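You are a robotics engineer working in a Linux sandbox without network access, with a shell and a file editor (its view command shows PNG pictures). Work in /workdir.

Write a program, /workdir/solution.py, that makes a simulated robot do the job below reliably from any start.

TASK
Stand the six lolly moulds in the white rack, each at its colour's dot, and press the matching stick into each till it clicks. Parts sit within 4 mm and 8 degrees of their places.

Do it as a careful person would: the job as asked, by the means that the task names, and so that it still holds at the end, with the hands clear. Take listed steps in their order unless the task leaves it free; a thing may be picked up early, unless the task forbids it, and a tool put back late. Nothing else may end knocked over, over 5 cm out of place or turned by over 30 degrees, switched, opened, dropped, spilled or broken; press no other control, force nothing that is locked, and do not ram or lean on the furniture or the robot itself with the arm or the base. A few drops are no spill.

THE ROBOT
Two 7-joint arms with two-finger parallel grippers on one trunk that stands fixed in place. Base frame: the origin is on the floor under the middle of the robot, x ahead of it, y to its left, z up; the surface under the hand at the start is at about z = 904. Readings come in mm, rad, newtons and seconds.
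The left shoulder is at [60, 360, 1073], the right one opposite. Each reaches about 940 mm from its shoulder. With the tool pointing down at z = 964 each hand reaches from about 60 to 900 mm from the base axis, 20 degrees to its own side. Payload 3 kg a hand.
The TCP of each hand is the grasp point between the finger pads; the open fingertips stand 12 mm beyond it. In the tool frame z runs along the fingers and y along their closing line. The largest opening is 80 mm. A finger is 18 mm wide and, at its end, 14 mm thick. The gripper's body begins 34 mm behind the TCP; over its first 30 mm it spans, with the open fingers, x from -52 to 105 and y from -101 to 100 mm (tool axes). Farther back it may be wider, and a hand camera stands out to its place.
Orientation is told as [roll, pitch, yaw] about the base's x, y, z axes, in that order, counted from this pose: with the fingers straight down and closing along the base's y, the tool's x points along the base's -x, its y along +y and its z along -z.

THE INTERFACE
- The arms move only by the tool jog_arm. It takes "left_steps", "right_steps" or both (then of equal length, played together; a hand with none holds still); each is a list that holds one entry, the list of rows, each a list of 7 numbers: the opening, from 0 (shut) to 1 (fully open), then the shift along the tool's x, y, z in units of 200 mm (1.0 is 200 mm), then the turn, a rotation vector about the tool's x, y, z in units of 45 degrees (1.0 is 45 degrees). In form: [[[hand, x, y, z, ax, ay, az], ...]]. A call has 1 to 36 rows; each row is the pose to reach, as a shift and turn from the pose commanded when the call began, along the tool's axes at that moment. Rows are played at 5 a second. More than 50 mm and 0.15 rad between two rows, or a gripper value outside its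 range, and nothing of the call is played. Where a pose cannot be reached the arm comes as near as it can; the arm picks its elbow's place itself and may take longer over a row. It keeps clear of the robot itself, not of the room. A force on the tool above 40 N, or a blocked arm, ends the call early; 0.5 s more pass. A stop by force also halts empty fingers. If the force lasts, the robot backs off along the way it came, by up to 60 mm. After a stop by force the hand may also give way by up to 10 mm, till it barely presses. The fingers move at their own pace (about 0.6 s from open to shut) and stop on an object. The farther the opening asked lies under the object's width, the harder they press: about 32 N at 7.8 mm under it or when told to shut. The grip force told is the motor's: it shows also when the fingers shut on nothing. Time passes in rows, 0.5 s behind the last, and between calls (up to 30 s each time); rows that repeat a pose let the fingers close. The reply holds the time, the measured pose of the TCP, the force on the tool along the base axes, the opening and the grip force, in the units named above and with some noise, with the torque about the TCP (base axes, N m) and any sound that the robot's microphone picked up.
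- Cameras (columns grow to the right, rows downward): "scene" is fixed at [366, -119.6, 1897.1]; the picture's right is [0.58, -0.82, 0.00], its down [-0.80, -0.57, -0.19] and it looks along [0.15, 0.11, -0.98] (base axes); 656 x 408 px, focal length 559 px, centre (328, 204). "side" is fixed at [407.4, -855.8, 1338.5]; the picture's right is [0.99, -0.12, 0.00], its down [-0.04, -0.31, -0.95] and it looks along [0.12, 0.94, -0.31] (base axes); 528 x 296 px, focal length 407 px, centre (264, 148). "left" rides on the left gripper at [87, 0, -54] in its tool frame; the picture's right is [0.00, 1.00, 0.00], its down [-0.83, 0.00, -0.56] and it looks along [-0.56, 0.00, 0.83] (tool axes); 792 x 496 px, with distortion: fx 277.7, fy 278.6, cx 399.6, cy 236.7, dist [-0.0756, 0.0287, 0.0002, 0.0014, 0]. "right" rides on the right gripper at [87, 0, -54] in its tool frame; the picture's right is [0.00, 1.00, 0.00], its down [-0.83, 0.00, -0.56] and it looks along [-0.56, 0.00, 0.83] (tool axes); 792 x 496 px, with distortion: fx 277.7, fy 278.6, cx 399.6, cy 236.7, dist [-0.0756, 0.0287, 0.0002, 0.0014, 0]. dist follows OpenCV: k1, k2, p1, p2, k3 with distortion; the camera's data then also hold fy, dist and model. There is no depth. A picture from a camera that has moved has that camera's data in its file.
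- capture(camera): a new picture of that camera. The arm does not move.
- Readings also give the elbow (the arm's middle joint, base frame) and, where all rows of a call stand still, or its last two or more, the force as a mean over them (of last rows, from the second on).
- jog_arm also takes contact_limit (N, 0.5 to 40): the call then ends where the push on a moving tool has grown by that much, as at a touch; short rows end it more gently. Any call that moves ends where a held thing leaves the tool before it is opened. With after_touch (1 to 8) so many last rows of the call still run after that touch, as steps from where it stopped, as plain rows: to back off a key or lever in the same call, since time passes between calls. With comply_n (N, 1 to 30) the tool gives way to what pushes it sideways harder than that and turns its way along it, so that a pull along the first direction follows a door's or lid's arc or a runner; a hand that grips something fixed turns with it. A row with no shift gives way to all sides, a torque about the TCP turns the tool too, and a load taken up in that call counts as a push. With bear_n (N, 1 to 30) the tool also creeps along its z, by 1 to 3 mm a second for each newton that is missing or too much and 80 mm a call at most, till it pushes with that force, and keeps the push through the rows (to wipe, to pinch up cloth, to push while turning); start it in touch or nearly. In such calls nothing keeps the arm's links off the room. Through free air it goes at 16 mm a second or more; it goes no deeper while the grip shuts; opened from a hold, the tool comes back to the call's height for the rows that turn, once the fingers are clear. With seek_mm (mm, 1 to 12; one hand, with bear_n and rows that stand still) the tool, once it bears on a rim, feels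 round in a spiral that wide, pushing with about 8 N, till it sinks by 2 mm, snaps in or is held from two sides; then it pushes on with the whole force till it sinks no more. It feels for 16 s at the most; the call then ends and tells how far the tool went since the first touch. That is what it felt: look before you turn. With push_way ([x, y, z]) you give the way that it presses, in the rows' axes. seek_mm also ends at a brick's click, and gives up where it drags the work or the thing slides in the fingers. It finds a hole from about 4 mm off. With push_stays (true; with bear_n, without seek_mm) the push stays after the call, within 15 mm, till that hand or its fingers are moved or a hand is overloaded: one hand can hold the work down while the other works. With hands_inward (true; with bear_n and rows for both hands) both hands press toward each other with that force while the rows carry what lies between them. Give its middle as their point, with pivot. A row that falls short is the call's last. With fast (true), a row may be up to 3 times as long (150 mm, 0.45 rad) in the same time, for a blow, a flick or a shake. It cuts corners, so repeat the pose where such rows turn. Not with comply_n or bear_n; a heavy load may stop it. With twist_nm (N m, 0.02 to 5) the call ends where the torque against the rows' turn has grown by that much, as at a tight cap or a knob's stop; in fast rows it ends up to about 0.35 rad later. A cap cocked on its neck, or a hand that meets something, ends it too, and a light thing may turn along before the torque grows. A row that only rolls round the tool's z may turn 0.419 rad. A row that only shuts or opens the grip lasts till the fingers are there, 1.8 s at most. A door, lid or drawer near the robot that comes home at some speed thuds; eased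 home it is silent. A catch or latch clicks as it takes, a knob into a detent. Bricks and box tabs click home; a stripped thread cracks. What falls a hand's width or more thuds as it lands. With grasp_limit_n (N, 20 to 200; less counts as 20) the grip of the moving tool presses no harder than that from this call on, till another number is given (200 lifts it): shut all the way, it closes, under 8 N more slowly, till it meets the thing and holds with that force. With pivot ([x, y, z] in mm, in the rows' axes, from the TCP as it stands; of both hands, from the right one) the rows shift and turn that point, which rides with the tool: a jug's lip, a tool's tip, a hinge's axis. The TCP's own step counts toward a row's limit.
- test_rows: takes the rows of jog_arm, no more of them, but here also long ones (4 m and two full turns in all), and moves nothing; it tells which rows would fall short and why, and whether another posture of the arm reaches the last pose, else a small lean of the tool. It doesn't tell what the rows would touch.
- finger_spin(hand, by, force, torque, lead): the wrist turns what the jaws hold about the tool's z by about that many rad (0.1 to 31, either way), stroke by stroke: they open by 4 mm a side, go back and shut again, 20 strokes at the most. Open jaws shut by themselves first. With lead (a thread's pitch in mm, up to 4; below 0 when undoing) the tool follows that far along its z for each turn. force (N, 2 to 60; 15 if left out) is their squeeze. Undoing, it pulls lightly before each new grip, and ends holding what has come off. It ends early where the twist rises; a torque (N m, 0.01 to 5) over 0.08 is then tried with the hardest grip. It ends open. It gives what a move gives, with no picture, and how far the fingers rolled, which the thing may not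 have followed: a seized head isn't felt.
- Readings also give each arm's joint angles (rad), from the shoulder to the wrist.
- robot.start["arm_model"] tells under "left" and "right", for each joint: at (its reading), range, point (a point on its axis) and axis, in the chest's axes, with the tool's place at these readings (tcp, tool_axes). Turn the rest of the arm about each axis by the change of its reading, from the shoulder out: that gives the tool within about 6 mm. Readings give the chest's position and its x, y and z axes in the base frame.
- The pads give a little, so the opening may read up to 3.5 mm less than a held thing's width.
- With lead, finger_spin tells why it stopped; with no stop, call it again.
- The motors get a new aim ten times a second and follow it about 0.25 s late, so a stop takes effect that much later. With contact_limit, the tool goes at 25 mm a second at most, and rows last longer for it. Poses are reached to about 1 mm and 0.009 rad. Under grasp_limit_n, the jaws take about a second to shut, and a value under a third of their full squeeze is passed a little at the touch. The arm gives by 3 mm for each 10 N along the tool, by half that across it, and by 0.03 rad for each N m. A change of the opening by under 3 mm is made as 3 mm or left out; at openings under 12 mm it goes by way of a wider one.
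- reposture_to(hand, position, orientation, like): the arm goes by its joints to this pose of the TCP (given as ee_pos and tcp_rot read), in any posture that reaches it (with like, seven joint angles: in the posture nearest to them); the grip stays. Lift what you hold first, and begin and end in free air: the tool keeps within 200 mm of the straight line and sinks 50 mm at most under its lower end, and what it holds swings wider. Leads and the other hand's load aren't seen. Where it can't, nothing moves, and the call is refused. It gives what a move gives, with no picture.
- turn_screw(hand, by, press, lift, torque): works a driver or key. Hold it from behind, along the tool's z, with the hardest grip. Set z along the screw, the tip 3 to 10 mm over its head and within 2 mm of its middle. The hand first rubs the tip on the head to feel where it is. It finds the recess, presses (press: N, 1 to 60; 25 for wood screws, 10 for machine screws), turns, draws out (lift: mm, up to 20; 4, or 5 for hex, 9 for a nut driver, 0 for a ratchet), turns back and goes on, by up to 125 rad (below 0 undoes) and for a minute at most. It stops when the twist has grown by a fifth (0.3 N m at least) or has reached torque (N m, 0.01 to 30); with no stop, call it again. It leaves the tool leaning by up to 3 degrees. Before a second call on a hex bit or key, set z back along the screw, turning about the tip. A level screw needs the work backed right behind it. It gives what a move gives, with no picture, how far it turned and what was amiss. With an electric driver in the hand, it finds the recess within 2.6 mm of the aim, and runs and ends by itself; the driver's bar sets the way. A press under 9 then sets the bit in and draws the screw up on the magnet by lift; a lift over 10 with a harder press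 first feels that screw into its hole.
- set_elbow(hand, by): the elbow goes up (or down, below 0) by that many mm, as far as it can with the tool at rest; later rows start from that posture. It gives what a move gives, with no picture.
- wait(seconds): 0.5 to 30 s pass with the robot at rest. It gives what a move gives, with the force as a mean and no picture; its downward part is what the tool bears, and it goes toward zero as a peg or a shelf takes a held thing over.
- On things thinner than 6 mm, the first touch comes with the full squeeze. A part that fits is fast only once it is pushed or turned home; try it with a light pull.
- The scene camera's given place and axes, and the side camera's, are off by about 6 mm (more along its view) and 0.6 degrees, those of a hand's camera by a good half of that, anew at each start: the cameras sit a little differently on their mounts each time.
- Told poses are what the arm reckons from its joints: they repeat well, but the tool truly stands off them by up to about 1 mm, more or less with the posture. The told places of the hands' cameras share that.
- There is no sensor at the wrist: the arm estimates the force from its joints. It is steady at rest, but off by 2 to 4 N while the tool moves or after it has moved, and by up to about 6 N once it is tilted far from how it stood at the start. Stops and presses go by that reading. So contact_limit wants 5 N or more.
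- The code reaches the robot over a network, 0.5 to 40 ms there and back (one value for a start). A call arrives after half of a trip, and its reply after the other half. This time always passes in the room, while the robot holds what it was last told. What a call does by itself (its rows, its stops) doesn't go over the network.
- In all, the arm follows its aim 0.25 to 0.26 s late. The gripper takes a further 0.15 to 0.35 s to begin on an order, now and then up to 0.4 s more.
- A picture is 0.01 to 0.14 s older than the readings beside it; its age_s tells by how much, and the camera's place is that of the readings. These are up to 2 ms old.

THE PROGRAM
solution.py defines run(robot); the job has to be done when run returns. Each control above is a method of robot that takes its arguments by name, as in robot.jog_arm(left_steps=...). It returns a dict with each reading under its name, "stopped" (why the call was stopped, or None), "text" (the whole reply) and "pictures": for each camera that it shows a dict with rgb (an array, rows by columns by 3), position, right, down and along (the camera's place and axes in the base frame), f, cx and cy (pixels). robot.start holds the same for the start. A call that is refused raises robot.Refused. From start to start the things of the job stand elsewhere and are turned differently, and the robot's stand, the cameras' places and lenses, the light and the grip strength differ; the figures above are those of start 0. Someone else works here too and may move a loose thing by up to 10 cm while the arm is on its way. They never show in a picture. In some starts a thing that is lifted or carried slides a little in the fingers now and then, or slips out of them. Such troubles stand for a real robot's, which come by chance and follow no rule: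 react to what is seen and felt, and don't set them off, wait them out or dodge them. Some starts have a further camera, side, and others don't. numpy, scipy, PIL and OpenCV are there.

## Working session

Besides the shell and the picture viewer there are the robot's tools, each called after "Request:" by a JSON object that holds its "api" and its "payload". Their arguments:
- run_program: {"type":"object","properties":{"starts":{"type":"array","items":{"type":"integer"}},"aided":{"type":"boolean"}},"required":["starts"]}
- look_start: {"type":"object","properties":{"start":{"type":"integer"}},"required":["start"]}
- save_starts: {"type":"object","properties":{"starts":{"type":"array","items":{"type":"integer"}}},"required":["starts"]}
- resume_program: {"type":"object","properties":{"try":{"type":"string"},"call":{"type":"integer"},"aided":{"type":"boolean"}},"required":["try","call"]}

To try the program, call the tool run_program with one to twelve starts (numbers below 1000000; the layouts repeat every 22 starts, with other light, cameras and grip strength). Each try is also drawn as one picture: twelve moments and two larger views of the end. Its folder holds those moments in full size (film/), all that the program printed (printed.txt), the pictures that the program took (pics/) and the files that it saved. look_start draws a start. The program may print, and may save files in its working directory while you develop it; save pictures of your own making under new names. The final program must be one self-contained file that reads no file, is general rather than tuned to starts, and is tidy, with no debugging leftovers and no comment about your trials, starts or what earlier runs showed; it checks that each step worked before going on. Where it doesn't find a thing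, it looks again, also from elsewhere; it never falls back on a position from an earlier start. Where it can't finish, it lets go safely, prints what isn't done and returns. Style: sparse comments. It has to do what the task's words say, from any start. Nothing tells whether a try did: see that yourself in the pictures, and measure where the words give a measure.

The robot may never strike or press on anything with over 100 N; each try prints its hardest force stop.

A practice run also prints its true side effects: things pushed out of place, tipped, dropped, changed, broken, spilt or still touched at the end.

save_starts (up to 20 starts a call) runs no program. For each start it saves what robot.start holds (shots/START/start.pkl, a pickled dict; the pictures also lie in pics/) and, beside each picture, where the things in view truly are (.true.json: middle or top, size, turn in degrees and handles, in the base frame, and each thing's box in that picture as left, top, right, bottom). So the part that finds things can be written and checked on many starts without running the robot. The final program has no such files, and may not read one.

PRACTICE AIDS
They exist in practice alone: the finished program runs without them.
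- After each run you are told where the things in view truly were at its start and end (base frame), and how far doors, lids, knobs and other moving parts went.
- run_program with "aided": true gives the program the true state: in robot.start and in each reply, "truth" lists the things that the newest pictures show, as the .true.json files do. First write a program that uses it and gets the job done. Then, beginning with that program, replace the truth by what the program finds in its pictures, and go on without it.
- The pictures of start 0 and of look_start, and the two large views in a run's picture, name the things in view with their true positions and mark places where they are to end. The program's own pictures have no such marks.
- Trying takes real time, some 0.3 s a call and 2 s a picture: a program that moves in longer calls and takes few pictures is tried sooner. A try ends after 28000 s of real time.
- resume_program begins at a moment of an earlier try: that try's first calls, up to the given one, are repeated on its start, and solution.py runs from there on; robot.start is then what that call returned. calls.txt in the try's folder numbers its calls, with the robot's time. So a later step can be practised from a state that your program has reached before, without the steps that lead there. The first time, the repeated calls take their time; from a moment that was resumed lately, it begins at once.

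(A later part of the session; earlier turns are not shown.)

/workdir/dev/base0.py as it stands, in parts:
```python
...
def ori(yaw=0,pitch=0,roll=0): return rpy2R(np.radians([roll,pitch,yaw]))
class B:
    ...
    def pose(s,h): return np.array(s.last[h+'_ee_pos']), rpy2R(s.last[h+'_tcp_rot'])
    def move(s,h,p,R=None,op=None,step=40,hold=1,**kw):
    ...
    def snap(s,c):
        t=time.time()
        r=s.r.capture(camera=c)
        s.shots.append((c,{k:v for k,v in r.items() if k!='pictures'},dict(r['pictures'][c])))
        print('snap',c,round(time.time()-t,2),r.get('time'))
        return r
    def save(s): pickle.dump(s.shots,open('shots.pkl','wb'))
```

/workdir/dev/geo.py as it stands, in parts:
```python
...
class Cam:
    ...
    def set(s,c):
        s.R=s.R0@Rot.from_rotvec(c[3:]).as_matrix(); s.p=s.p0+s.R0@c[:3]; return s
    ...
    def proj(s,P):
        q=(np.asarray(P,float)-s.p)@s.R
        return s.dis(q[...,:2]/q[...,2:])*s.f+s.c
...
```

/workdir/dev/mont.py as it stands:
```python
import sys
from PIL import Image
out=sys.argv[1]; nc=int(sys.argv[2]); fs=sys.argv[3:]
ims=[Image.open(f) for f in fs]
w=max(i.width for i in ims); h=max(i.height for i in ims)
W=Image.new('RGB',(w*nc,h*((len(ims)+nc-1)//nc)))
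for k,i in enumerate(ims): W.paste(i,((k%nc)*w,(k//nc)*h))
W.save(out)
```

```bash
cd /workdir; cat > /tmp/t.py <<'E'
import sys; sys.path.insert(0,'dev')
from geo import *
sh=pickle.load(open('runs/003_start13/shots.pkl','rb'))
sh=[x for x in sh if x[0]=='right']
from scipy.ndimage import map_coordinates
def rect(cam,z,x0,x1,y0,y1,k=4):
    X,Y=np.meshgrid(np.arange(x0,x1,1/k),np.arange(y0,y1,1/k),indexing='ij')
    uv=cam.proj(np.stack([X,Y,np.full_like(X,z)],-1)).astype(np.float32)
    return cv2.remap(cam.pic['rgb'],uv[...,0],uv[...,1],cv2.INTER_CUBIC),X,Y
obs=[]
for i,(c,r,p) in enumerate(sh):
    cam=Cam(p)
    for k in range(6):
        c0=np.array([631,-129+54.4*k])
        im,X,Y=rect(cam,966,c0[0]-11,c0[0]+11,c0[1]-14,c0[1]+14)
        s=cv2.cvtColor(im,cv2.COLOR_RGB2HSV)[...,1].astype(float)
        mn=im.min(2).astype(float)
        n,lab,st,cen=cv2.connectedComponentsWithStats((mn<(np.percentile(mn,15)+np.percentile(mn,85))/2).astype(np.uint8))
        l=lab[44,56]
        if l and 140<st[l,4]/16<200 and max(st[l,2:4])<66:
            P=[X[lab==l].mean(),Y[lab==l].mean(),966]; obs.append((i,k,cam.proj(P),np.sqrt(st[l,4]/16/np.pi)*2))
print([(o[0],o[1],round(o[3],1)) for o in obs])
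cams=[Cam(p) for _,_,p in sh]
def res(x):
    for c in cams: c.set(x[:6])
    r=[cams[i].proj([x[6]-np.sin(x[9])*54*(k-2.5),x[7]+54*(k-2.5),x[8]])-uv for i,k,uv,_ in obs]
    return np.r_[np.ravel(r),x[:3]/3*.3,x[3:6]/.006*.3]
o=least_squares(res,[0,0,0,0,0,0,630,5,966,0],x_scale=[1,1,1,.003,.003,.003,1,1,1,.003])
print(np.round(o.x,4)); 
r=res(o.x)[:-6].reshape(-1,2)
for i in range(len(cams)): print(i,np.round([r[j] for j,ob in enumerate(obs) if ob[0]==i],1).tolist())
np.save('/tmp/corr3.npy',o.x)
ims=[rect(cams[i],o.x[8],500,800,-190,30,3)[0] for i in (1,6)]
im=np.hstack(ims)[...,::-1].copy()
for x in range(500,800,10):
    cv2.line(im,(0,(x-500)*3),(8,(x-500)*3),(0,0,0)); cv2.putText(im,str(x),(10,(x-500)*3+4),0,.35,(0,0,0))
for y in range(-190,30,20):
    cv2.line(im,((y+190)*3,0),((y+190)*3,8),(0,0,0)); cv2.putText(im,str(y),((y+190)*3-10,20),0,.35,(0,0,0))
cv2.imwrite('v/a.png',im)
E
python3 /tmp/t.py
```

```text
[(0, 0, np.float64(14.3)), (0, 1, np.float64(14.0)), (0, 2, np.float64(14.7)), (0, 3, np.float64(15.0)), (0, 4, np.float64(14.8)), (0, 5, np.float64(14.6)), (1, 0, np.float64(14.6)), (1, 1, np.float64(14.6)), (1, 2, np.float64(15.0)), (1, 3, np.float64(15.0)), (1, 4, np.float64(15.0)), (1, 5, np.float64(14.6)), (2, 0, np.float64(14.2)), (2, 1, np.float64(13.7)), (2, 2, np.float64(14.0)), (3, 0, np.float64(14.9)), (3, 1, np.float64(14.8)), (3, 2, np.float64(15.3)), (3, 3, np.float64(15.2)), (3, 4, np.float64(14.7)), (5, 0, np.float64(14.9)), (5, 1, np.float64(14.8)), (5, 2, np.float64(15.0)), (5, 3, np.float64(15.1)), (5, 4, np.float64(15.0)), (5, 5, np.float64(14.8)), (6, 0, np.float64(15.0)), (6, 1, np.float64(14.2)), (6, 2, np.float64(15.0)), (6, 3, np.float64(15.6)), (6, 4, np.float64(15.7)), (6, 5, np.float64(15.0)), (8, 0, np.float64(14.5)), (8, 1, np.float64(14.0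)), (8, 2, np.float64(14.4)), (8, 3, np.float64(14.5)), (8, 4, np.float64(14.5))]
[-2.637500e+00  7.842000e-01  1.817000e-01  4.600000e-03 -5.000000e-04
 -7.200000e-03  6.308819e+02  4.873800e+00  9.683340e+02 -2.000000e-04]
0 [[-0.2, -0.0], [-0.2, -0.0], [-0.1, -0.1], [-0.2, -0.1], [-0.2, -0.1], [-0.4, -0.1]]
1 [[-0.0, 0.5], [0.1, 0.5], [0.3, 0.4], [0.4, 0.3], [0.5, 0.3], [0.5, 0.3]]
2 [[0.0, -0.8], [-0.4, -0.7], [-0.4, -0.4]]
3 [[-0.4, -0.0], [-0.2, -0.1], [0.0, -0.1], [0.2, -0.2], [0.1, -0.2]]
4 []
5 [[0.0, 0.1], [-0.0, -0.1], [-0.1, -0.2], [-0.1, -0.3], [-0.2, -0.2], [-0.2, -0.2]]
6 [[-0.1, 0.3], [0.0, 0.1], [0.1, 0.2], [0.2, 0.2], [0.2, 0.2], [0.3, 0.3]]
7 []
8 [[0.2, 0.0], [0.1, -0.0], [0.1, 0.1], [-0.1, 0.2], [-0.2, 0.3]]
```

View /workdir/v/a.png

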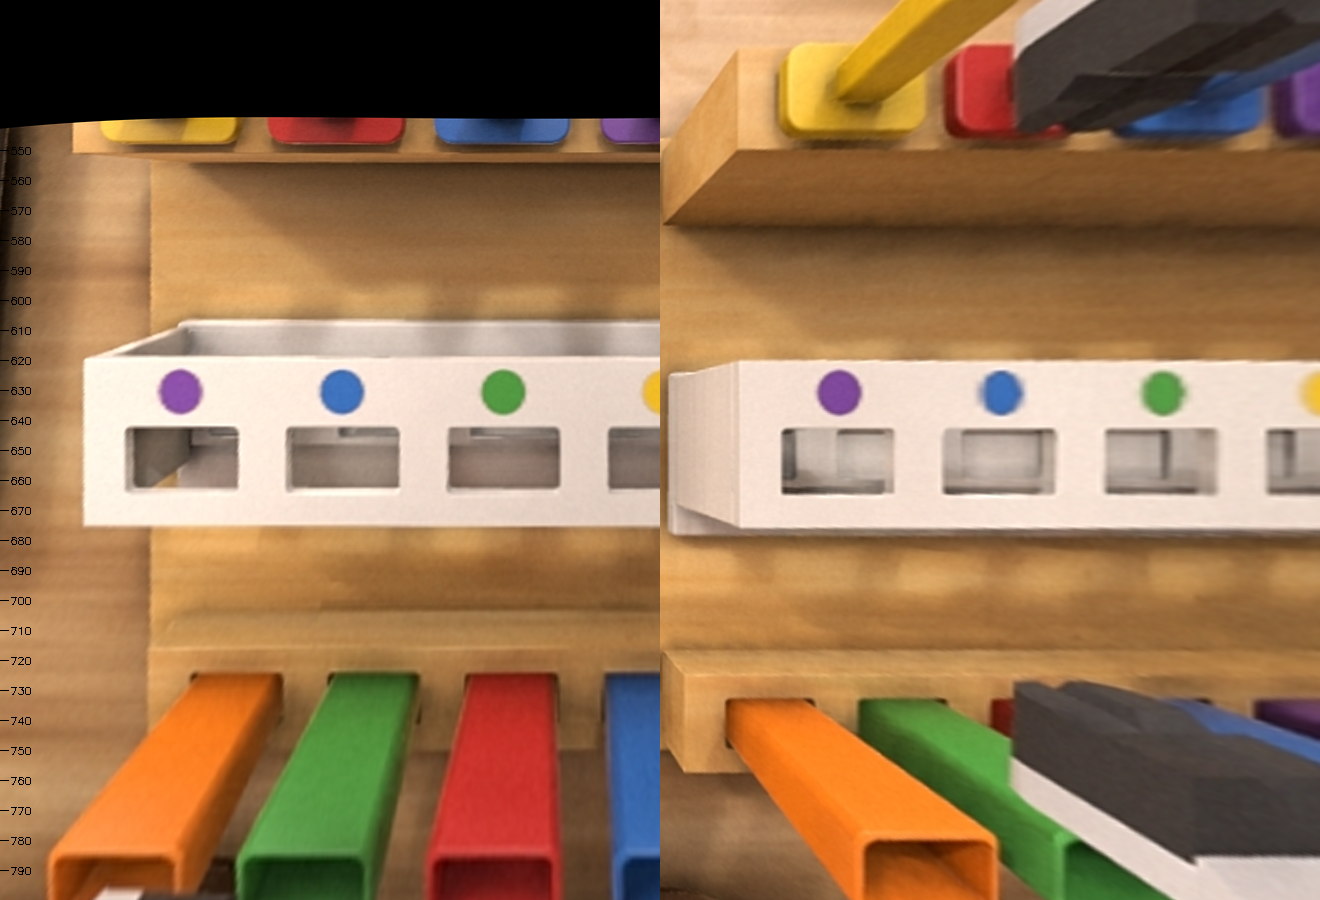

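```bash
cd /workdir; cat dev/base0.py > solution.py; cat >> solution.py <<'E'
def run(robot):
    b=B(robot)
    def show(tag,name=None):
        r=b.last
        print(tag,r['right_ee_pos'],r['right_wrist_force'],r['right_finger_gap'],r['right_finger_force'],r['stopped'],[l for l in r['text'].split('\n') if not l.startswith(('left','right','chest','time'))],[ (t['centre'],t['yaw'],t['tilt']) for t in r.get('truth',[]) if t['name']==name])
    b.move('left',[420,330,1200],ori())
    for p,o in [([560,0,1150],ori()),([600,0,1060],ori(0,0)),([700,0,1060],ori(0,25)),([640,-90,1060],ori(0,0,30)),([640,60,1080],ori(0,0,-25)),([640,0,1070],ori(-70)),([640,0,1070],ori(-70,0,20)),([640,0,1100],ori(0)),([630,-20,1070],ori(90)),([630,20,1060],ori(90,0,-25))]:
        b.move('right',p,o); b.snap('right')
    b.move('right',[763,-76,1050],ori(90),op=.5); b.snap('right')
    b.move('right',[763,-76,984],ori(90),contact_limit=8); b.snap('right')
    b.move('right',[763,-76,984],op=0,hold=4); show('grip','green lolly mould'); b.snap('right')
    b.move('right',[763,-76,1060]); show('lift','green lolly mould'); b.snap('right')
    b.move('right',[654,-22,1045]); show('above','green lolly mould'); b.snap('right')
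    b.move('right',[654,-22,980],contact_limit=6); show('down','green lolly mould'); b.snap('right')
    b.move('right',b.pose('right')[0],op=.45,hold=4); show('open','green lolly mould')
    b.move('right',[654,-22,1060]); show('up','green lolly mould'); b.snap('right')
    b.move('right',[534,86,1060],op=.35); b.snap('right')
    b.move('right',[534,86,997],contact_limit=8)
    b.move('right',[534,86,997],op=0,hold=4); show('grip','green lolly stick'); b.snap('right')
    b.move('right',[534,86,1100]); show('lift','green lolly stick'); b.snap('right')
    b.move('right',[654,-22,1090]); b.snap('right')
    b.move('right',[654,-22,1045]); show('in','green lolly stick'); b.snap('right')
    for z in range(1040,1014,-2):
        b.move('right',[654,-22,z],hold=2); show('press','green lolly stick')
        if abs(b.last['right_wrist_force'][2])>28: break
    b.snap('right')
    b.move('right',b.pose('right')[0],op=.35,hold=4); show('open','green lolly stick')
    b.move('right',[654,-22,1080]); show('up','green lolly stick'); b.snap('right')
    b.move('right',[430,-60,1200],ori(90),op=1)
    b.move('left',[430,150,1230],ori(-90,0,-55)); b.snap('left'); b.snap('right')
    b.move('right',[430,-60,1200],ori(0)); b.snap('left')
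    b.move('right',[430,-20,1180],ori(-90)); b.snap('left')
    b.save()
E
```

```text
(no output)
```

Request:
{"api": "run_program", "payload": {"starts": [13], "aided": true}}

```text
start 13: the program ran to its end; ended at 79 s after 72 calls; force stops 13, the hardest at 47 N; side effects: none; picture: runs/004_start13/film.png
truly, at the start (base frame, mm): red lolly mould middle [763.0, -22.0, 954.0], turned -90.0 degrees; orange lolly mould middle [763.0, -130.0, 954.0], turned -90.0 degrees; yellow lolly mould middle [758.0, 215.0, 947.0], turned 38.0 degrees; green lolly mould middle [763.0, -76.0, 954.0], turned -90.0 degrees; blue lolly mould middle [763.0, 32.0, 954.0], turned -90.0 degrees; purple lolly mould middle [763.0, 86.0, 954.0], turned -90.0 degrees; red lolly stick middle [534.0, -76.0, 965.0], turned -90.0 degrees; orange lolly stick middle [534.0, 140.0, 965.0], turned -90.0 degrees; yellow lolly stick middle [534.0, -130.0, 965.0], turned -90.0 degrees; green lolly stick middle [534.0, 86.0, 965.0], turned -90.0 degrees; blue lolly stick middle [534.0, -22.0, 965.0], turned -90.0 degrees; purple lolly stick middle [534.0, 32.0, 965.0], turned -90.0 degrees; kitchen scale middle [610.0, -330.0, 913.0], turned -96.0 degrees; kitchen scale tare button middle [519.0, -376.0, 923.0], slid to -0.0 (shut 0.0, open 2.0); mug middle [555.0, -500.0, 951.0], turned -110.0 degrees; measuring jug middle [795.0, -370.0, 976.0], turned 90.0 degrees
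truly, at the end (base frame, mm): red lolly mould middle [763.0, -22.0, 954.0], turned -90.0 degrees; orange lolly mould middle [763.0, -130.0, 954.0], turned -90.0 degrees; yellow lolly mould middle [758.0, 215.0, 947.0], turned 38.0 degrees; green lolly mould middle [696.0, -21.0, 961.0], turned -87.0 degrees; blue lolly mould middle [763.0, 32.0, 954.0], turned -90.0 degrees; purple lolly mould middle [763.0, 86.0, 954.0], turned -90.0 degrees; red lolly stick middle [534.0, -76.0, 965.0], turned -90.0 degrees; orange lolly stick middle [534.0, 140.0, 965.0], turned -90.0 degrees; yellow lolly stick middle [534.0, -130.0, 965.0], turned -90.0 degrees; green lolly stick middle [634.0, -15.0, 947.0], turned -91.0 degrees; blue lolly stick middle [534.0, -22.0, 965.0], turned -90.0 degrees; purple lolly stick middle [534.0, 32.0, 965.0], turned -90.0 degrees; drying board middle [650.0, 5.0, 936.0], turned -90.0 degrees; toaster browning dial middle [552.0, 300.0, 942.0], turned to 100.0 degrees (shut 0.0, open 250.0); toaster lever middle [661.0, 330.0, 1030.0], slid to -0.0 (shut 0.0, open 76.0); lolly rack middle [695.0, 5.0, 940.0], turned -86.0 degrees
truly, parts that move: kitchen scale tare button slides from 0 (shut) to 2 (open) mm: -0 at the start, -0 to -0 on the way, -0 at the end; toaster browning dial turns from 0 (shut) to 250 (open) degrees: 100 at the start, 100 to 100 on the way, 100 at the end; toaster cancel button slides from 0 (shut) to 2 (open) mm: -0 at the start, -0 to -0 on the way, -0 at the end; dial turns from 0 (shut) to 355 (open) degrees: 0 at the start, 0 to 0 on the way, 0 at the end; toaster lever slides from 0 (shut) to 76 (open) mm: -0 at the start, -0 to -0 on the way, -0 at the end
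sed its limit at 47 N (the readings are from after the stop); the commanded pose is now the measured one'] [([666.0, -17.0, 1011.0], -90.0, 17)]
move right [ 654  -22 1018] err [ 0.5  5.2 31.9] [ 0.008 -0.028  0.001] stopped in row 2 (right hand): the force on the tool passed its limit at 44 N (the readings are from after the stop); the commanded pose is now the measured one [] 5.49 62.1
press [654.5, -16.8, 1049.9] [-1.2, -1.1, 3.0] 11.6 23.9 stopped in row 2 (right hand): the force on the tool passed its limit at 44 N (the readings are from after the stop); the commanded pose is now the measured one ['stops so far: 12, the hardest at 47 N', 'stopped in row 2 (right hand): the force on the tool passed its limit at 44 N (the readings are from after the stop); the commanded pose is now the measured one'] [([668.0, -16.0, 1011.0], -90.0, 19)]
move right [ 654  -22 1016] err [ 0.1  5.2 32.9] [ 0.004 -0.032  0.003] stopped in row 2 (right hand): the force on the tool passed its limit at 44 N (the readings are from after the stop); the commanded pose is now the measured one [] 5.31 63.0
press [654.1, -16.8, 1048.9] [-1.1, -1.2, 3.5] 11.6 24.0 stopped in row 2 (right hand): the force on the tool passed its limit at 44 N (the readings are from after the stop); the commanded pose is now the measured one ['stops so far: 13, the hardest at 47 N', 'stopped in row 2 (right hand): the force on the tool passed its limit at 44 N (the readings are from after the stop); the commanded pose is now the measured one'] [([669.0, -16.0, 1010.0], -89.0, 21)]
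snap right 1.9 None
move right [ 654.1  -16.8 1048.9] err [0.3 0.  0.1] [ 0.    -0.001  0.002] None [] 12.7 65.8
open [654.4, -16.8, 1049.0] [1.2, -0.9, -0.7] 27.6 0.1 None ['stops so far: 13, the hardest at 47 N'] [([666.0, -16.0, 1009.0], -87.0, 25)]
move right [ 654  -22 1080] err [-0.1 -0.1 -2. ] [ 0.007  0.005 -0.002] None [] 4.36 66.7
up [653.9, -22.1, 1078.0] [1.4, -0.4, -1.4] 27.6 0.0 None ['stops so far: 13, the hardest at 47 N'] [([634.0, -15.0, 947.0], -90.0, 127)]
snap right 2.46 None
move right [ 430  -60 1200] err [0.4 0.7 1.2] [-0.003 -0.002 -0.002] None [] 3.85 68.9
move left [ 430  150 1230] err [ 0.3 -0.2 -0.3] [-0.     0.002  0.002] None [] 6.84 72.4
snap left 2.76 None
snap right 1.76 None
move right [ 430  -60 1200] err [-0.2  0.7  0.1] [-0.002  0.004  0.002] None [] 4.49 75.8
snap left 1.51 None
move right [ 430  -20 1180] err [ 0.3 -0.9 -0.6] [ 0.    -0.005  0.002] None [] 5.68 79.1
snap left 2.31 None
```

```bash
cd /workdir; grep -v ^snap runs/004_start13/printed.txt | cut -c1-260 | sed -n 12,40p; ls runs/004_start13/pics | grep png | tr '\n' ' '
```

```text
move right [ 763  -76 1050] err [-0.1 -0.4 -0.9] [-0.002  0.005  0.005] None [] 2.6 25.8
move right [763 -76 984] err [0.  0.9 0.4] [-0.003 -0.005 -0.004] None [] 4.91 29.1
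move right [763 -76 984] err [0.7 0.2 0.9] [-0.002  0.    -0.   ] None [] 4.8 31.1
grip [763.7, -75.8, 984.9] [0.1, -0.1, -0.4] 22.2 24.6 None [] [([764.0, -76.0, 954.0], -90.0, 1)]
move right [ 763  -76 1060] err [-0.3 -0.9 -0.4] [ 0.002 -0.     0.   ] None [] 4.38 32.2
lift [762.7, -76.9, 1059.6] [-0.3, -1.4, -1.0] 22.2 23.9 None [] [([763.0, -77.0, 1029.0], -90.0, 1)]
move right [ 654  -22 1045] err [-0.3  0.2  0. ] [0. 0. 0.] None [] 4.34 33.8
above [653.7, -21.8, 1045.0] [0.5, -0.2, -0.9] 22.2 23.6 None [] [([653.0, -22.0, 1014.0], -90.0, 1)]
move right [654 -22 980] err [-0.1  0.7 12. ] [-0.002  0.    -0.   ] stopped in row 2 (right hand): the force on the tool changed by as much as was asked; the commanded pose now lies on the row's line, as far along as the tool got [] 7.4 36.9
down [653.9, -21.3, 992.0] [0.5, -0.5, 0.2] 22.2 24.0 stopped in row 2 (right hand): the force on the tool changed by as much as was asked; the commanded pose now lies on the row's line, as far along as the tool got ["stopped in row 2 (right hand): the force o
move right [653.9 -21.3 992. ] err [ 0.7 -0.5  0. ] [ 0.002 -0.     0.   ] None [] 4.27 38.8
open [654.6, -21.8, 992.0] [-0.2, -0.7, -1.2] 36.2 0.0 None [] [([654.0, -22.0, 961.0], -90.0, 0)]
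move right [ 654  -22 1060] err [-0.3 -0.2 -0.2] [0. 0. 0.] None [] 2.03 39.9
up [653.7, -22.2, 1059.8] [1.3, -1.1, -1.4] 36.2 0.1 None [] [([654.0, -22.0, 961.0], -90.0, 0)]
move right [ 534   86 1060] err [-0.5  0.1  0.2] [-0.002 -0.002  0.   ] None [] 3.15 41.7
move right [534  86 997] err [ 0.5  0.2 -0.4] [ 0.     0.002 -0.   ] None [] 4.71 45.0
move right [534  86 997] err [ 0.5  0.2 -0.3] [0. 0. 0.] None [] 6.22 46.9
grip [534.5, 86.2, 996.7] [0.6, -0.3, 0.2] 11.6 24.1 None [] [([535.0, 86.0, 965.0], -91.0, 0)]
move right [ 534   86 1100] err [-0.9 -0.3  0.6] [0. 0. 0.] None [] 3.0 48.2
lift [533.1, 85.7, 1100.6] [0.0, -0.4, -1.1] 11.0 23.9 None [] [([534.0, 86.0, 1046.0], -90.0, 1)]
move right [ 654  -22 1090] err [-0.4 -0.3 -0.4] [0. 0. 0.] None [] 4.99 50.0
move right [ 654  -22 1045] err [ 1.3  2.3 19.8] [ 0.008 -0.018  0.002] None [] 5.17 51.1
in [655.3, -19.7, 1064.8] [-1.1, -0.3, 33.9] 11.3 23.6 None [] [([653.0, -20.0, 1013.0], -90.0, 3)]
move right [ 654  -22 1040] err [ 2.6  2.5 24.9] [ 0.002 -0.003 -0.   ] stopped in row 2 (right hand): the force on the tool passed its limit at 43 N (the readings are from after the stop); the commanded pose is now the measured one [] 4.2 52.0
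press [656.6, -19.5, 1064.9] [0.2, -0.8, 4.8] 11.3 24.6 stopped in row 2 (right hand): the force on the tool passed its limit at 43 N (the readings are from after the stop); the commanded pose is now the measured one ['stops so far: 1, the hardest at 43 N', 's
move right [ 654  -22 1038] err [ 3.   3.8 26.6] [ 0.011 -0.032 -0.   ] stopped in row 3 (right hand): the force on the tool passed its limit at 45 N (the readings are from after the stop); the commanded pose is now the measured one [] 4.85 52.9
press [657.0, -18.2, 1064.6] [0.9, -1.0, 5.1] 11.1 24.4 stopped in row 3 (right hand): the force on the tool passed its limit at 45 N (the readings are from after the stop); the commanded pose is now the measured one ['stops so far: 2, the hardest at 45 N', 's
move right [ 654  -22 1036] err [ 4.   2.6 28.8] [ 0.01  -0.024  0.001] stopped in row 3 (right hand): the force on the tool passed its limit at 46 N (the readings are from after the stop); the commanded pose is now the measured one [] 4.33 53.9
press [658.0, -19.4, 1064.8] [0.8, -1.0, 6.1] 11.3 23.7 stopped in row 3 (right hand): the force on the tool passed its limit at 46 N (the readings are from after the stop); the commanded pose is now the measured one ['stops so far: 3, the hardest at 46 N', 's
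000_left.png 000_right.png 000_scene.png 000_side.png 003_right.png 006_right.png 008_right.png 010_right.png 013_right.png 015_right.png 017_right.png 020_right.png 022_right.png 024_right.png 027_right.png 029_right.png 032_right.png 034_right.png 036_right.png 039_right.png 042_right.png 044_right.png 048_right.png 050_right.png 053_right.png 055_right.png 071_right.png 075_right.png 079_left.png 080_right.png 082_left.png 085_left.png 
```

```bash
cd /workdir; cat > dev/mc.py <<'E'
import sys,cv2,numpy as np
# mc.py out ncols x0 y0 x1 y1 scale files...
out=sys.argv[1]; nc=int(sys.argv[2]); x0,y0,x1,y1=map(int,sys.argv[3:7]); k=float(sys.argv[7]); fs=sys.argv[8:]
ims=[]
for f in fs:
    c=cv2.resize(cv2.imread(f)[y0:y1,x0:x1],None,fx=k,fy=k,interpolation=cv2.INTER_CUBIC if k>1 else cv2.INTER_AREA)
    cv2.putText(c,f.split('/')[-1][:-4],(3,14),0,.5,(255,255,255),2); cv2.putText(c,f.split('/')[-1][:-4],(3,14),0,.5,(0,0,0),1); ims.append(c)
h=max(i.shape[0] for i in ims); w=max(i.shape[1] for i in ims)
W=np.zeros((h*((len(ims)+nc-1)//nc),w*nc,3),np.uint8)
for i,c in enumerate(ims): W[i//nc*h:i//nc*h+c.shape[0],i%nc*w:i%nc*w+c.shape[1]]=c
cv2.imwrite(out,W)
E
P=runs/004_start13/pics; python3 dev/mc.py v/a.png 4 240 60 560 496 1.1 $P/032_right.png $P/034_right.png $P/036_right.png $P/039_right.png $P/048_right.png $P/050_right.png $P/053_right.png $P/055_right.png
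```

```text
(no output)
```

View /workdir/v/a.png

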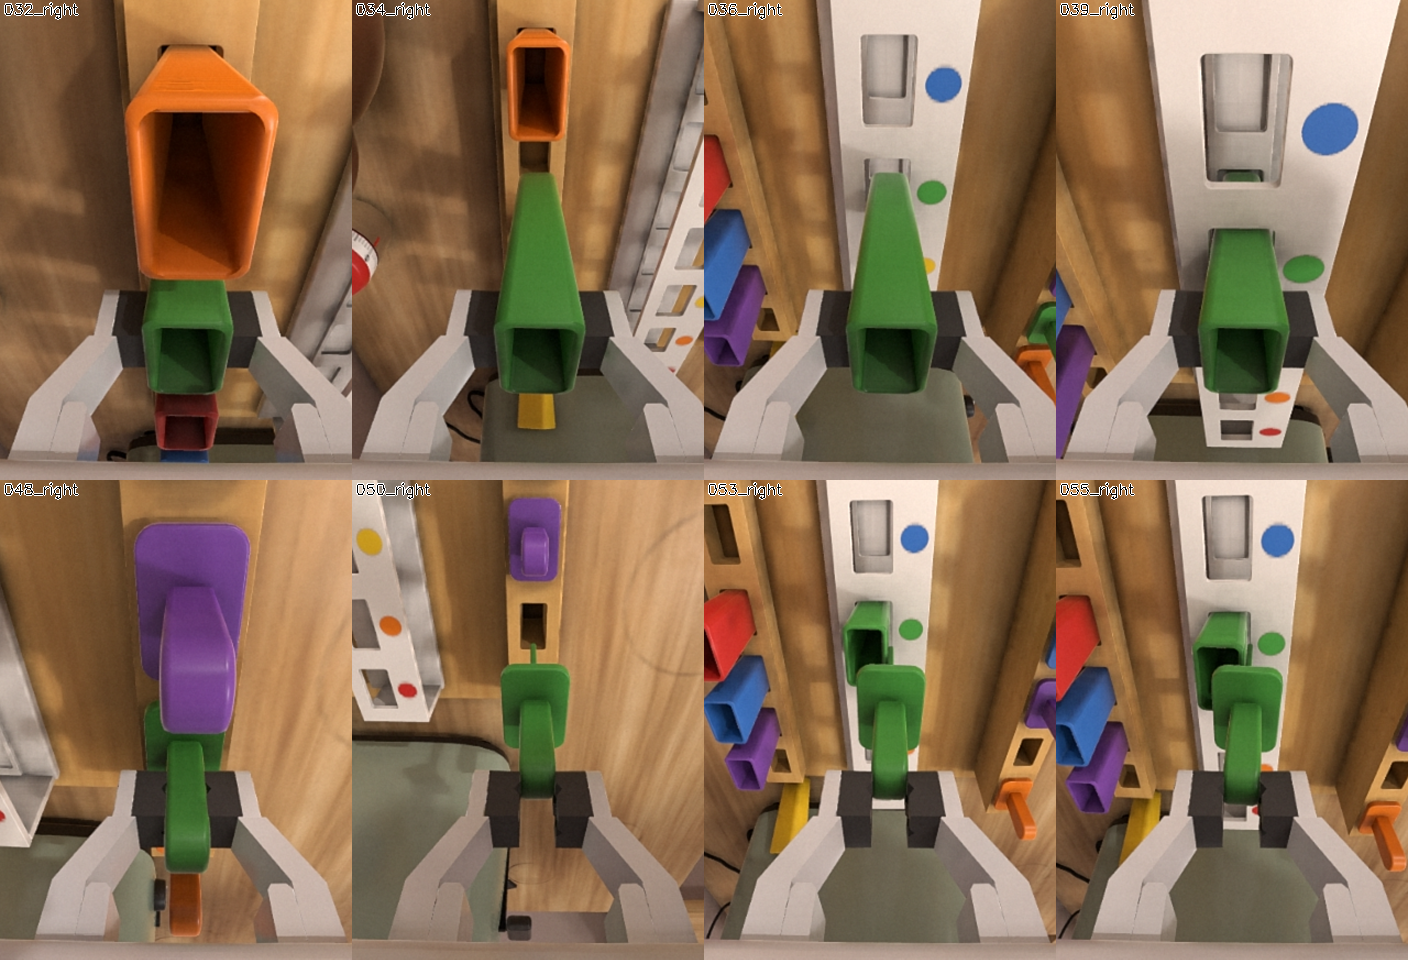

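```bash
cd /workdir; cat > dev/cal0.py <<'E'
import sys; sys.path.insert(0,'/workdir/dev')
from geo import *
def rect(cam,z,x0,x1,y0,y1,k=4):
    X,Y=np.meshgrid(np.arange(x0,x1,1/k),np.arange(y0,y1,1/k),indexing='ij')
    uv=cam.proj(np.stack([X,Y,np.full_like(X,z)],-1)).astype(np.float32)
    return cv2.remap(cam.pic['rgb'],uv[...,0],uv[...,1],cv2.INTER_CUBIC),X,Y
def calib(pics,bx,by,fixed=False,verbose=True):
    x=np.array([0,0,0,0,0,0,bx-19,by,966,0.])
    cams=[Cam(p) for p in pics]
    for it in range(2):
        obs=[]
        for i,cam in enumerate(cams):
            cam.set(x[:6])
            for k in range(6):
                c0=np.array([x[6],x[7]+54*(k-2.5)])
                if ((np.r_[c0,966]-cam.p)@cam.R)[2]<20: continue
                im,X,Y=rect(cam,x[8],c0[0]-11,c0[0]+11,c0[1]-14,c0[1]+14)
                mn=im.min(2).astype(float)
                n,lab,st,cen=cv2.connectedComponentsWithStats((mn<(np.percentile(mn,15)+np.percentile(mn,85))/2).astype(np.uint8))
                l=lab[44,56]
                if l and 155<st[l,4]/16<200 and max(st[l,2:4])<66:
                    obs.append((i,k,cam.proj([X[lab==l].mean(),Y[lab==l].mean(),x[8]])))
        def res(x):
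            for c in cams: c.set(x[:6])
            r=[cams[i].proj([x[6]-np.sin(x[9])*54*(k-2.5),x[7]+54*(k-2.5),x[8]])-uv for i,k,uv in obs]
            return np.r_[np.ravel(r),x[:3]/3*.3,x[3:6]/.006*.3,(x[6:]-[bx-19,by,966,0])*(3 if fixed else 0)]
        x=least_squares(res,x,x_scale=[1,1,1,.003,.003,.003,1,1,1,.003]).x
    r=res(x)[:-10].reshape(-1,2)
    if verbose:
        print(np.round(x,4).tolist())
        for i in range(len(cams)): print(i,np.round([r[j] for j,ob in enumerate(obs) if ob[0]==i],1).tolist())
    return x
if __name__=='__main__':
    sh=pickle.load(open('runs/004_start13/shots.pkl','rb'))
    pics=[p for c,r,p in sh[:10]]
    x=calib(pics,650,5); np.save('/tmp/corr4.npy',x)
    sh3=pickle.load(open('runs/003_start13/shots.pkl','rb'))
    x=calib(pics+[p for c,r,p in sh3 if c=='right'],650,5,verbose=False); print(np.round(x,4).tolist())
    x=calib(pics,650,5,True,False); print(np.round(x,4).tolist())
E
python3 dev/cal0.py; P=runs/004_start13/pics;  python3 dev/mont.py v/b.png 2 $P/079_left.png $P/080_right.png $P/082_left.png $P/085_left.png
```

```text
[-3.3839, -0.0064, 1.4056, 0.004, 0.0013, -0.0116, 630.8956, 4.5234, 967.2214, 0.0044]
0 [[0.1, -0.3], [0.1, -0.4], [-0.1, -0.4], [-0.0, -0.4], [-0.3, -0.5]]
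1 [[0.1, 0.3], [0.2, 0.3], [0.3, 0.3], [0.3, 0.2], [0.4, 0.2], [0.2, 0.2]]
2 [[0.2, -0.2], [0.2, -0.2], [0.2, -0.1], [0.0, -0.1], [-0.4, -0.0], [-0.9, 0.1]]
3 [[0.2, 0.4], [-0.1, 0.5], [-0.2, 0.5], [-0.2, 0.6], [-0.3, 0.6], [-0.4, 0.7]]
4 [[-0.1, 0.6], [-0.3, 0.8], [-0.3, 0.9], [-0.2, 1.0], [-0.1, 1.2]]
5 [[-0.3, 0.3], [-0.3, 0.2], [-0.3, 0.2], [-0.3, 0.1], [-0.2, -0.0]]
6 [[-0.2, -0.1], [-0.2, -0.3], [-0.2, -0.6], [-0.2, -1.0]]
7 [[0.2, -0.4], [0.3, -0.5], [0.4, -0.5], [0.4, -0.6], [0.4, -0.7], [0.1, -0.7]]
8 [[0.5, -0.4], [0.6, -0.2], [0.7, -0.0], [0.6, -0.0], [0.7, -0.1]]
9 [[-0.5, -0.6], [-0.2, -0.6], [-0.1, -0.2], [-0.1, 0.0], [0.0, 0.1]]
[-3.1269, 0.1546, 1.4163, 0.0051, 0.0002, -0.0094, 630.91, 4.5912, 967.1239, 0.0019]
[-3.3132, -0.2014, 1.8386, 0.0044, 0.0011, -0.0103, 630.9733, 4.6348, 966.6151, 0.0031]
```

View /workdir/v/b.png

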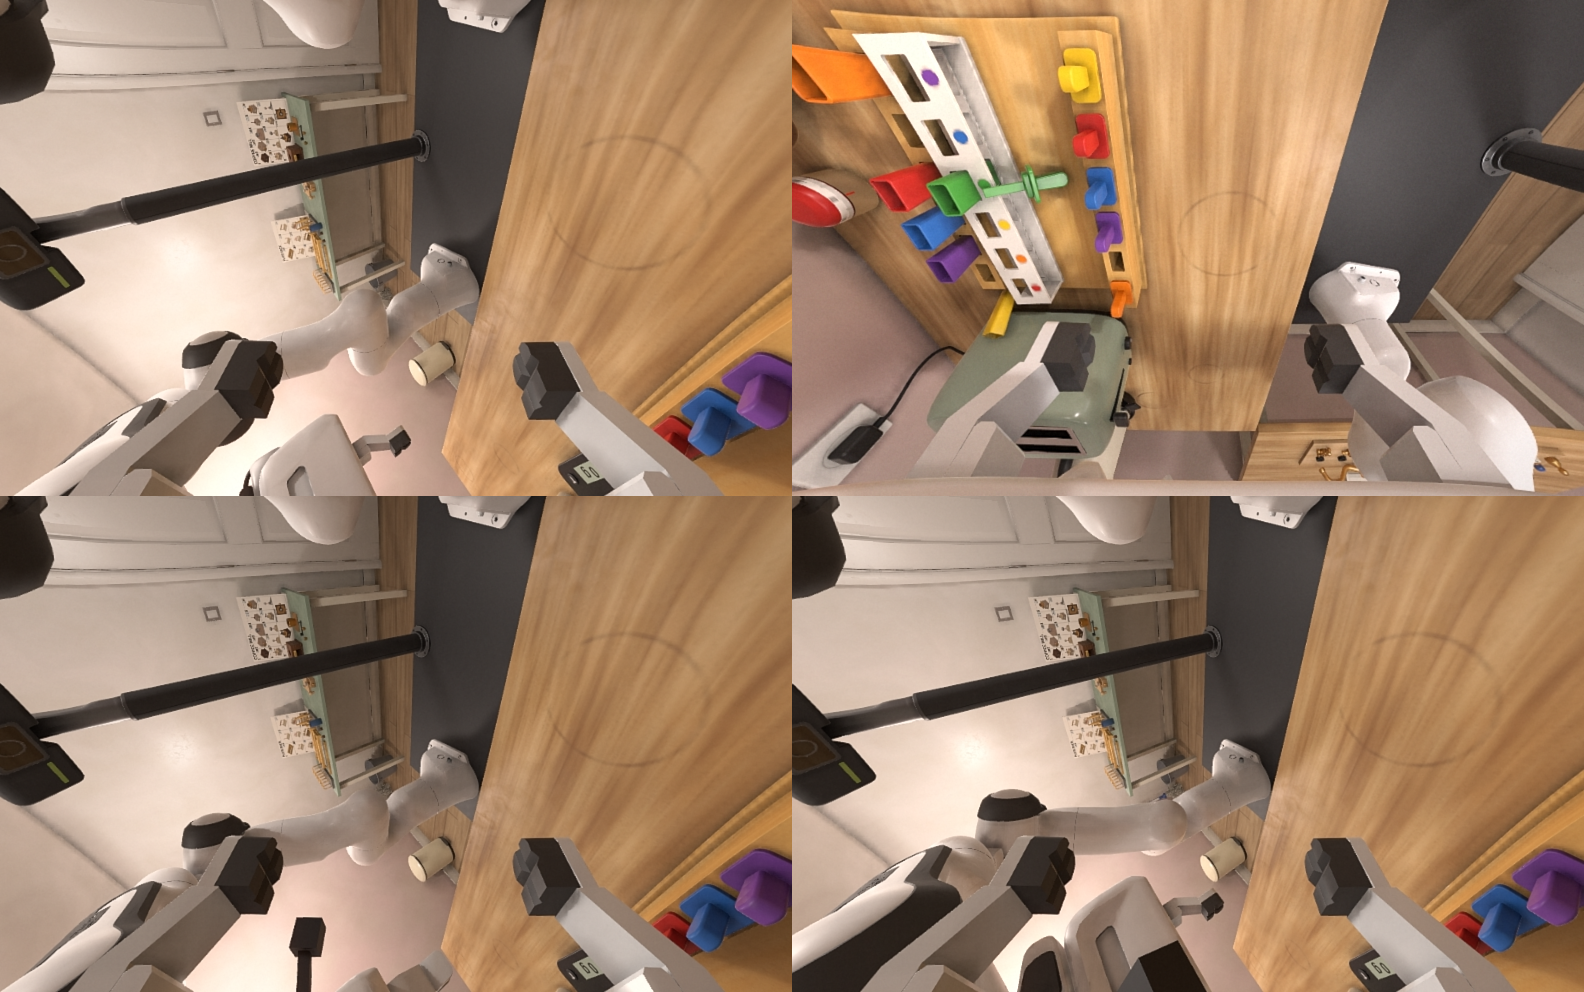

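```bash
cd /workdir; cat >> dev/base0.py <<'E'
def unit(v): v=np.array(v,float); return v/np.linalg.norm(v)
def zx(z,x):
    z=unit(z); y=unit(np.cross(z,x)); return np.c_[np.cross(y,z),y,z]
def look(b,h,cam,target,up):
    a=unit(np.array(target,float)-cam); r=unit(np.cross(a,up)); d=np.cross(a,r)
    Rc=np.c_[r,d,a]; M=np.array([[0,1,0],[-.828,0,-.561],[-.561,0,.828]]).T
    R=Rc@M.T; R=Rot.from_matrix(R).as_matrix()
    b.move(h,np.array(cam)-R@[87,0,-54],R); b.snap(h)
def show(b,h,tag,name=None):
    r=b.last
    print(tag,r[h+'_ee_pos'],r[h+'_wrist_force'],r[h+'_finger_gap'],r[h+'_finger_force'],[l for l in r['text'].split('\n') if not l.startswith(('left_','right_','chest','time','right joints','left joints','stops so'))],[ (t['centre'],t['yaw'],t['tilt']) for t in r.get('truth',[]) if t['name']==name],{k:v for k,v in r.items() if 'sound' in k or 'hear' in k})
E
cat dev/base0.py > solution.py; cat >> solution.py <<'E'
def run(robot):
    b=B(robot); h='right'
    b.move('left',[420,330,1200],ori())
    for p,o in [([600,-95,1060],ori(0,0)),([680,-95,1060],ori(0,25)),([640,-190,1060],ori(0,0,30)),([640,-95,1070],ori(-70)),([640,-95,1100],ori(0)),([630,-120,1070],ori(90))]:
        b.move('right',p,o); b.snap('right')
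    b.move(h,[763,-68,1050],ori(90),op=.5)
    b.move(h,[763,-68,984],step=25)
    b.move(h,[763,-68,984],op=0,hold=4)
    b.move(h,[763,-68,1060],step=20); show(b,h,'lift','blue lolly mould')
    b.move(h,[654,-176,1055])
    b.move(h,[654,-176,996],step=20,contact_limit=6); 
    b.move(h,[654,-176,985],step=2,contact_limit=15); show(b,h,'down','blue lolly mould')
    b.move(h,b.pose(h)[0],op=.45,hold=4); show(b,h,'open','blue lolly mould')
    b.move(h,[654,-176,1060]); b.snap(h)
    b.move(h,[534,-122,1060],op=.35)
    b.move(h,[534,-122,992],step=25)
    b.move(h,[534,-122,992],op=0,hold=4); show(b,h,'grip','blue lolly stick')
    for z in (996,1005,1030,1110):
        b.move(h,[534,-122,z],step=3 if z<1010 else 25); show(b,h,'lift','blue lolly stick')
    b.snap(h)
    b.move(h,[654,-176,1105]); b.snap(h)
    b.move(h,[654,-176,1042],contact_limit=6); show(b,h,'in','blue lolly stick'); b.snap(h)
    b.move(h,[654,-176,1020],step=2,contact_limit=6); show(b,h,'touch','blue lolly stick'); b.snap(h)
    b.move(h,b.pose(h)[0]-[0,0,16],step=1.5,contact_limit=28); show(b,h,'press','blue lolly stick'); b.snap(h)
    b.move(h,b.pose(h)[0]+[0,0,2],op=.35,hold=4); show(b,h,'open','blue lolly stick')
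    b.move(h,[654,-176,1100]); show(b,h,'up','blue lolly stick'); b.snap(h)
    b.move(h,[480,-100,1100],ori(0),op=1)
    b.move(h,[400,-93,990],ori(0)); b.snap(h)
    b.move(h,[350,-93,980],ori(0)); b.snap(h)
    b.move(h,[350,-110,980],ori(90)); b.snap(h)
    b.move(h,[350,-50,980],ori(90)); b.snap(h)
    b.move(h,[350,-130,960],zx([0,.4,-1],[0,-1,0])); b.snap(h)
    b.move(h,[400,-200,1100],ori(0))
    b.move('left',[400,120,1100],ori(0))
    look(b,h,np.array([400,-130,1170.]),[400,120,1150],[0,0,-1])
    b.move('left',[400,90,1100],ori(90)); b.snap(h)
    b.move('left',[400,90,1100],ori(0))
    b.move('left',[400,120,1100],ori(-90)); b.snap(h)
    b.move('left',[400,120,1100],ori(-90),op=0,hold=4); b.snap(h); b.snap('left')
    b.move('left',[400,120,1150],zx([0,-1,0],[-1,0,0])); b.snap(h)
    b.save()
E
```

```text
(no output)
```

Request:
{"api": "run_program", "payload": {"starts": [10], "aided": true}}

```text
start 10: the program ran to its end; ended at 93 s after 67 calls; force stops 0; side effects: none; picture: runs/005_start10/film.png
truly, at the start (base frame, mm): red lolly mould middle [763.0, -122.0, 954.0], turned -90.0 degrees; orange lolly mould middle [763.0, -230.0, 954.0], turned -90.0 degrees; yellow lolly mould middle [724.0, 105.0, 944.0], turned 177.0 degrees; green lolly mould middle [763.0, -176.0, 954.0], turned -90.0 degrees; blue lolly mould middle [763.0, -68.0, 954.0], turned -90.0 degrees; purple lolly mould middle [763.0, -14.0, 954.0], turned -90.0 degrees; red lolly stick middle [534.0, -176.0, 965.0], turned -90.0 degrees; orange lolly stick middle [528.0, 116.0, 919.0], turned 108.0 degrees; yellow lolly stick middle [541.0, -318.0, 924.0], turned 179.0 degrees; green lolly stick middle [350.0, -93.0, 919.0], turned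 6.0 degrees; blue lolly stick middle [534.0, -122.0, 965.0], turned -90.0 degrees; purple lolly stick middle [534.0, -68.0, 965.0], turned -90.0 degrees; toaster lever middle [661.0, 230.0, 1030.0], slid to -0.0 (shut 0.0, open 76.0); toaster middle [692.0, 230.0, 999.0], turned -90.0 degrees; toaster browning dial middle [552.0, 200.0, 942.0], turned to 100.0 degrees (shut 0.0, open 250.0); toaster cancel button middle [555.0, 260.0, 942.0], slid to -0.0 (shut 0.0, open 2.0)
truly, at the end (base frame, mm): red lolly mould middle [763.0, -122.0, 954.0], turned -89.0 degrees; orange lolly mould middle [763.0, -230.0, 954.0], turned -90.0 degrees; yellow lolly mould middle [724.0, 105.0, 944.0], turned 177.0 degrees; green lolly mould middle [763.0, -176.0, 954.0], turned -90.0 degrees; blue lolly mould middle [654.0, -176.0, 961.0], turned -90.0 degrees; purple lolly mould middle [763.0, -14.0, 954.0], turned -90.0 degrees; red lolly stick middle [534.0, -176.0, 965.0], turned -90.0 degrees; orange lolly stick middle [528.0, 116.0, 919.0], turned 108.0 degrees; yellow lolly stick middle [541.0, -318.0, 924.0], turned 178.0 degrees; green lolly stick middle [350.0, -93.0, 919.0], turned 6.0 degrees; blue lolly stick middle [654.0, -175.0, 1006.0], turned -90.0 degrees; purple lolly stick middle [534.0, -68.0, 965.0], turned -90.0 degrees; toaster browning dial middle [552.0, 200.0, 942.0], turned to 100.0 degrees (shut 0.0, open 250.0); toaster cancel button middle [555.0, 260.0, 942.0], slid to -0.0 (shut 0.0, open 2.0); toaster lever middle [661.0, 230.0, 1030.0], slid to -0.0 (shut 0.0, open 76.0); toaster middle [692.0, 230.0, 999.0], turned -90.0 degrees
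truly, parts that move: toaster lever slides from 0 (shut) to 76 (open) mm: -0 at the start, -0 to -0 on the way, -0 at the end; toaster browning dial turns from 0 (shut) to 250 (open) degrees: 100 at the start, 100 to 100 on the way, 100 at the end; toaster cancel button slides from 0 (shut) to 2 (open) mm: -0 at the start, -0 to -0 on the way, -0 at the end; kettle lid turns from 0 (shut) to 82 (open) degrees: -0 at the start, -0 to -0 on the way, -0 at the end; dial turns from 0 (shut) to 355 (open) degrees: 0 at the start, 0 to 0 on the way, 0 at the end; top drawer slides from 0 (shut) to 475 (open) mm: 0 at the start, 0 to 0 on the way, 0 at the end
ight hand): the force on the tool changed by as much as was asked; the commanded pose now lies on the row's line, as far along as the tool got [] 4.05 50.4
touch [654.4, -175.4, 1046.2] [-0.6, 1.3, 0.5] 11.3 41.4 ["stopped in row 4 (right hand): the force on the tool changed by as much as was asked; the commanded pose now lies on the row's line, as far along as the tool got"] [([654.0, -176.0, 1019.0], -90.0, 0)] {}
snap right 1.49 None
move right [ 654.4 -175.4 1030.2] err [0.2 0.2 3.2] [ 0.002 -0.002  0.   ] None [] 13.12 53.4
press [654.6, -175.2, 1033.4] [-1.1, 0.8, 6.9] 11.6 40.6 [] [([654.0, -175.0, 1006.0], -90.0, 0)] {}
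snap right 1.84 None
move right [ 654.6 -175.2 1035.4] err [-0.8 -0.7 -3.4] [0. 0. 0.] None [] 3.87 55.0
open [653.8, -175.9, 1032.0] [-1.4, 1.5, -0.3] 28.4 0.1 [] [([654.0, -175.0, 1006.0], -90.0, 1)] {}
move right [ 654 -176 1100] err [0.  0.7 0.4] [0. 0. 0.] None [] 3.14 56.1
up [654.0, -175.3, 1100.4] [-0.1, 1.0, -0.2] 28.4 0.0 [] [([654.0, -175.0, 1006.0], -90.0, 1)] {}
snap right 1.86 None
move right [ 480 -100 1100] err [ 0.5 -0.4  0.2] [-0.002  0.002  0.002] None [] 4.25 59.5
move right [400 -93 990] err [0.  0.2 0.5] [-0.002  0.002  0.002] None [] 2.4 61.0
snap right 2.16 None
move right [350 -93 980] err [-0.4  0.2 -1. ] [-0.    -0.002 -0.004] None [] 1.95 62.2
snap right 1.55 None
move right [ 350 -110  980] err [ 0.6 -0.6 -0.1] [0.003 0.    0.001] None [] 6.23 65.6
snap right 1.78 None
move right [350 -50 980] err [-0.1  0.6  0.6] [-0.002  0.002 -0.002] None [] 1.9 66.7
snap right 2.1 None
move right [ 350 -130  960] err [-0.4 -0.8 -0.4] [ 0.002 -0.004  0.004] None [] 1.92 68.1
snap right 1.59 None
move right [ 400 -200 1100] err [0.8 0.9 0. ] [ 0.     0.007 -0.004] None [] 7.76 71.5
move left [ 400  120 1100] err [-0.3  0.2 -0.4] [ 0.002  0.002 -0.   ] None [] 2.73 73.4
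move right [ 400.   -33.5 1204.1] err [-0.8 -0.2 -0.1] [ 0.002 -0.007  0.001] None [] 7.75 77.0
snap right 2.0 None
move left [ 400   90 1100] err [-0.7  0.   0.3] [ 0.002 -0.002  0.003] None [] 6.4 80.3
snap right 2.15 None
move left [ 400   90 1100] err [ 0.5 -0.4  0.1] [-0.002  0.002 -0.002] None [] 8.22 83.7
move left [ 400  120 1100] err [-0.2  0.6  0. ] [-0.002  0.002 -0.003] None [] 5.82 87.0
snap right 2.1 None
move left [ 400  120 1100] err [ 0.1 -0.9  0.2] [ 0.001 -0.002  0.004] None [] 2.1 88.6
snap right 1.67 None
snap left 1.68 None
move left [ 400  120 1150] err [ 0.3  0.9 -0.8] [-0.005  0.002  0.002] None [] 8.82 92.8
snap right 2.53 None
```

```bash
cd /workdir; grep -v '^snap\|^move' runs/005_start10/printed.txt | cut -c1-330 | sed 's/stopped in row.*got/STOP/' | head -14; ls runs/005_start10/pics | grep png | tr '\n' ' '; P=runs/005_start10/pics; F=$(ls $P/*right.png | tail -5);  python3 dev/mont.py v/b.png 2 $(echo $F | cut -d' ' -f1,2,4,5)
```

```text
lift [762.6, -67.9, 1059.9] [0.8, 1.0, 0.3] 21.8 40.3 [] [([763.0, -68.0, 1031.0], -90.0, 0)] {}
down [654.6, -175.6, 990.2] [-1.2, -1.6, 10.1] 21.8 40.9 [] [([654.0, -176.0, 961.0], -90.0, 0)] {}
open [654.6, -175.5, 990.3] [0.5, -0.5, 0.9] 35.7 0.1 [] [([654.0, -176.0, 961.0], -90.0, 0)] {}
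grip [534.4, -121.9, 992.5] [-0.5, 2.3, 1.3] 11.3 41.3 [] [([534.0, -122.0, 965.0], -90.0, 0)] {}
lift [534.3, -121.9, 995.8] [0.1, 2.9, 1.0] 11.3 40.7 [] [([534.0, -122.0, 968.0], -90.0, 0)] {}
lift [533.3, -121.9, 1004.8] [0.6, 2.2, 0.7] 11.3 41.8 [] [([533.0, -122.0, 977.0], -90.0, 0)] {}
lift [533.5, -122.0, 1030.2] [-0.3, 1.0, -0.8] 11.3 41.7 [] [([533.0, -122.0, 1003.0], -90.0, 0)] {}
lift [534.5, -121.7, 1110.2] [-0.1, 0.9, -0.4] 11.3 41.4 [] [([534.0, -122.0, 1083.0], -90.0, 0)] {}
in [654.2, -175.5, 1046.6] [-1.1, 1.6, 0.5] 11.3 41.6 ["STOP"] [([654.0, -176.0, 1019.0], -90.0, 0)] {}
touch [654.4, -175.4, 1046.2] [-0.6, 1.3, 0.5] 11.3 41.4 ["STOP"] [([654.0, -176.0, 1019.0], -90.0, 0)] {}
press [654.6, -175.2, 1033.4] [-1.1, 0.8, 6.9] 11.6 40.6 [] [([654.0, -175.0, 1006.0], -90.0, 0)] {}
open [653.8, -175.9, 1032.0] [-1.4, 1.5, -0.3] 28.4 0.1 [] [([654.0, -175.0, 1006.0], -90.0, 1)] {}
up [654.0, -175.3, 1100.4] [-0.1, 1.0, -0.2] 28.4 0.0 [] [([654.0, -175.0, 1006.0], -90.0, 1)] {}
000_left.png 000_right.png 000_scene.png 000_side.png 003_right.png 006_right.png 008_right.png 010_right.png 013_right.png 015_right.png 028_right.png 038_right.png 040_right.png 043_right.png 045_right.png 047_right.png 051_right.png 055_right.png 057_right.png 059_right.png 062_right.png 064_right.png 069_right.png 072_right.png 076_right.png 078_right.png 079_left.png 082_right.png 
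```

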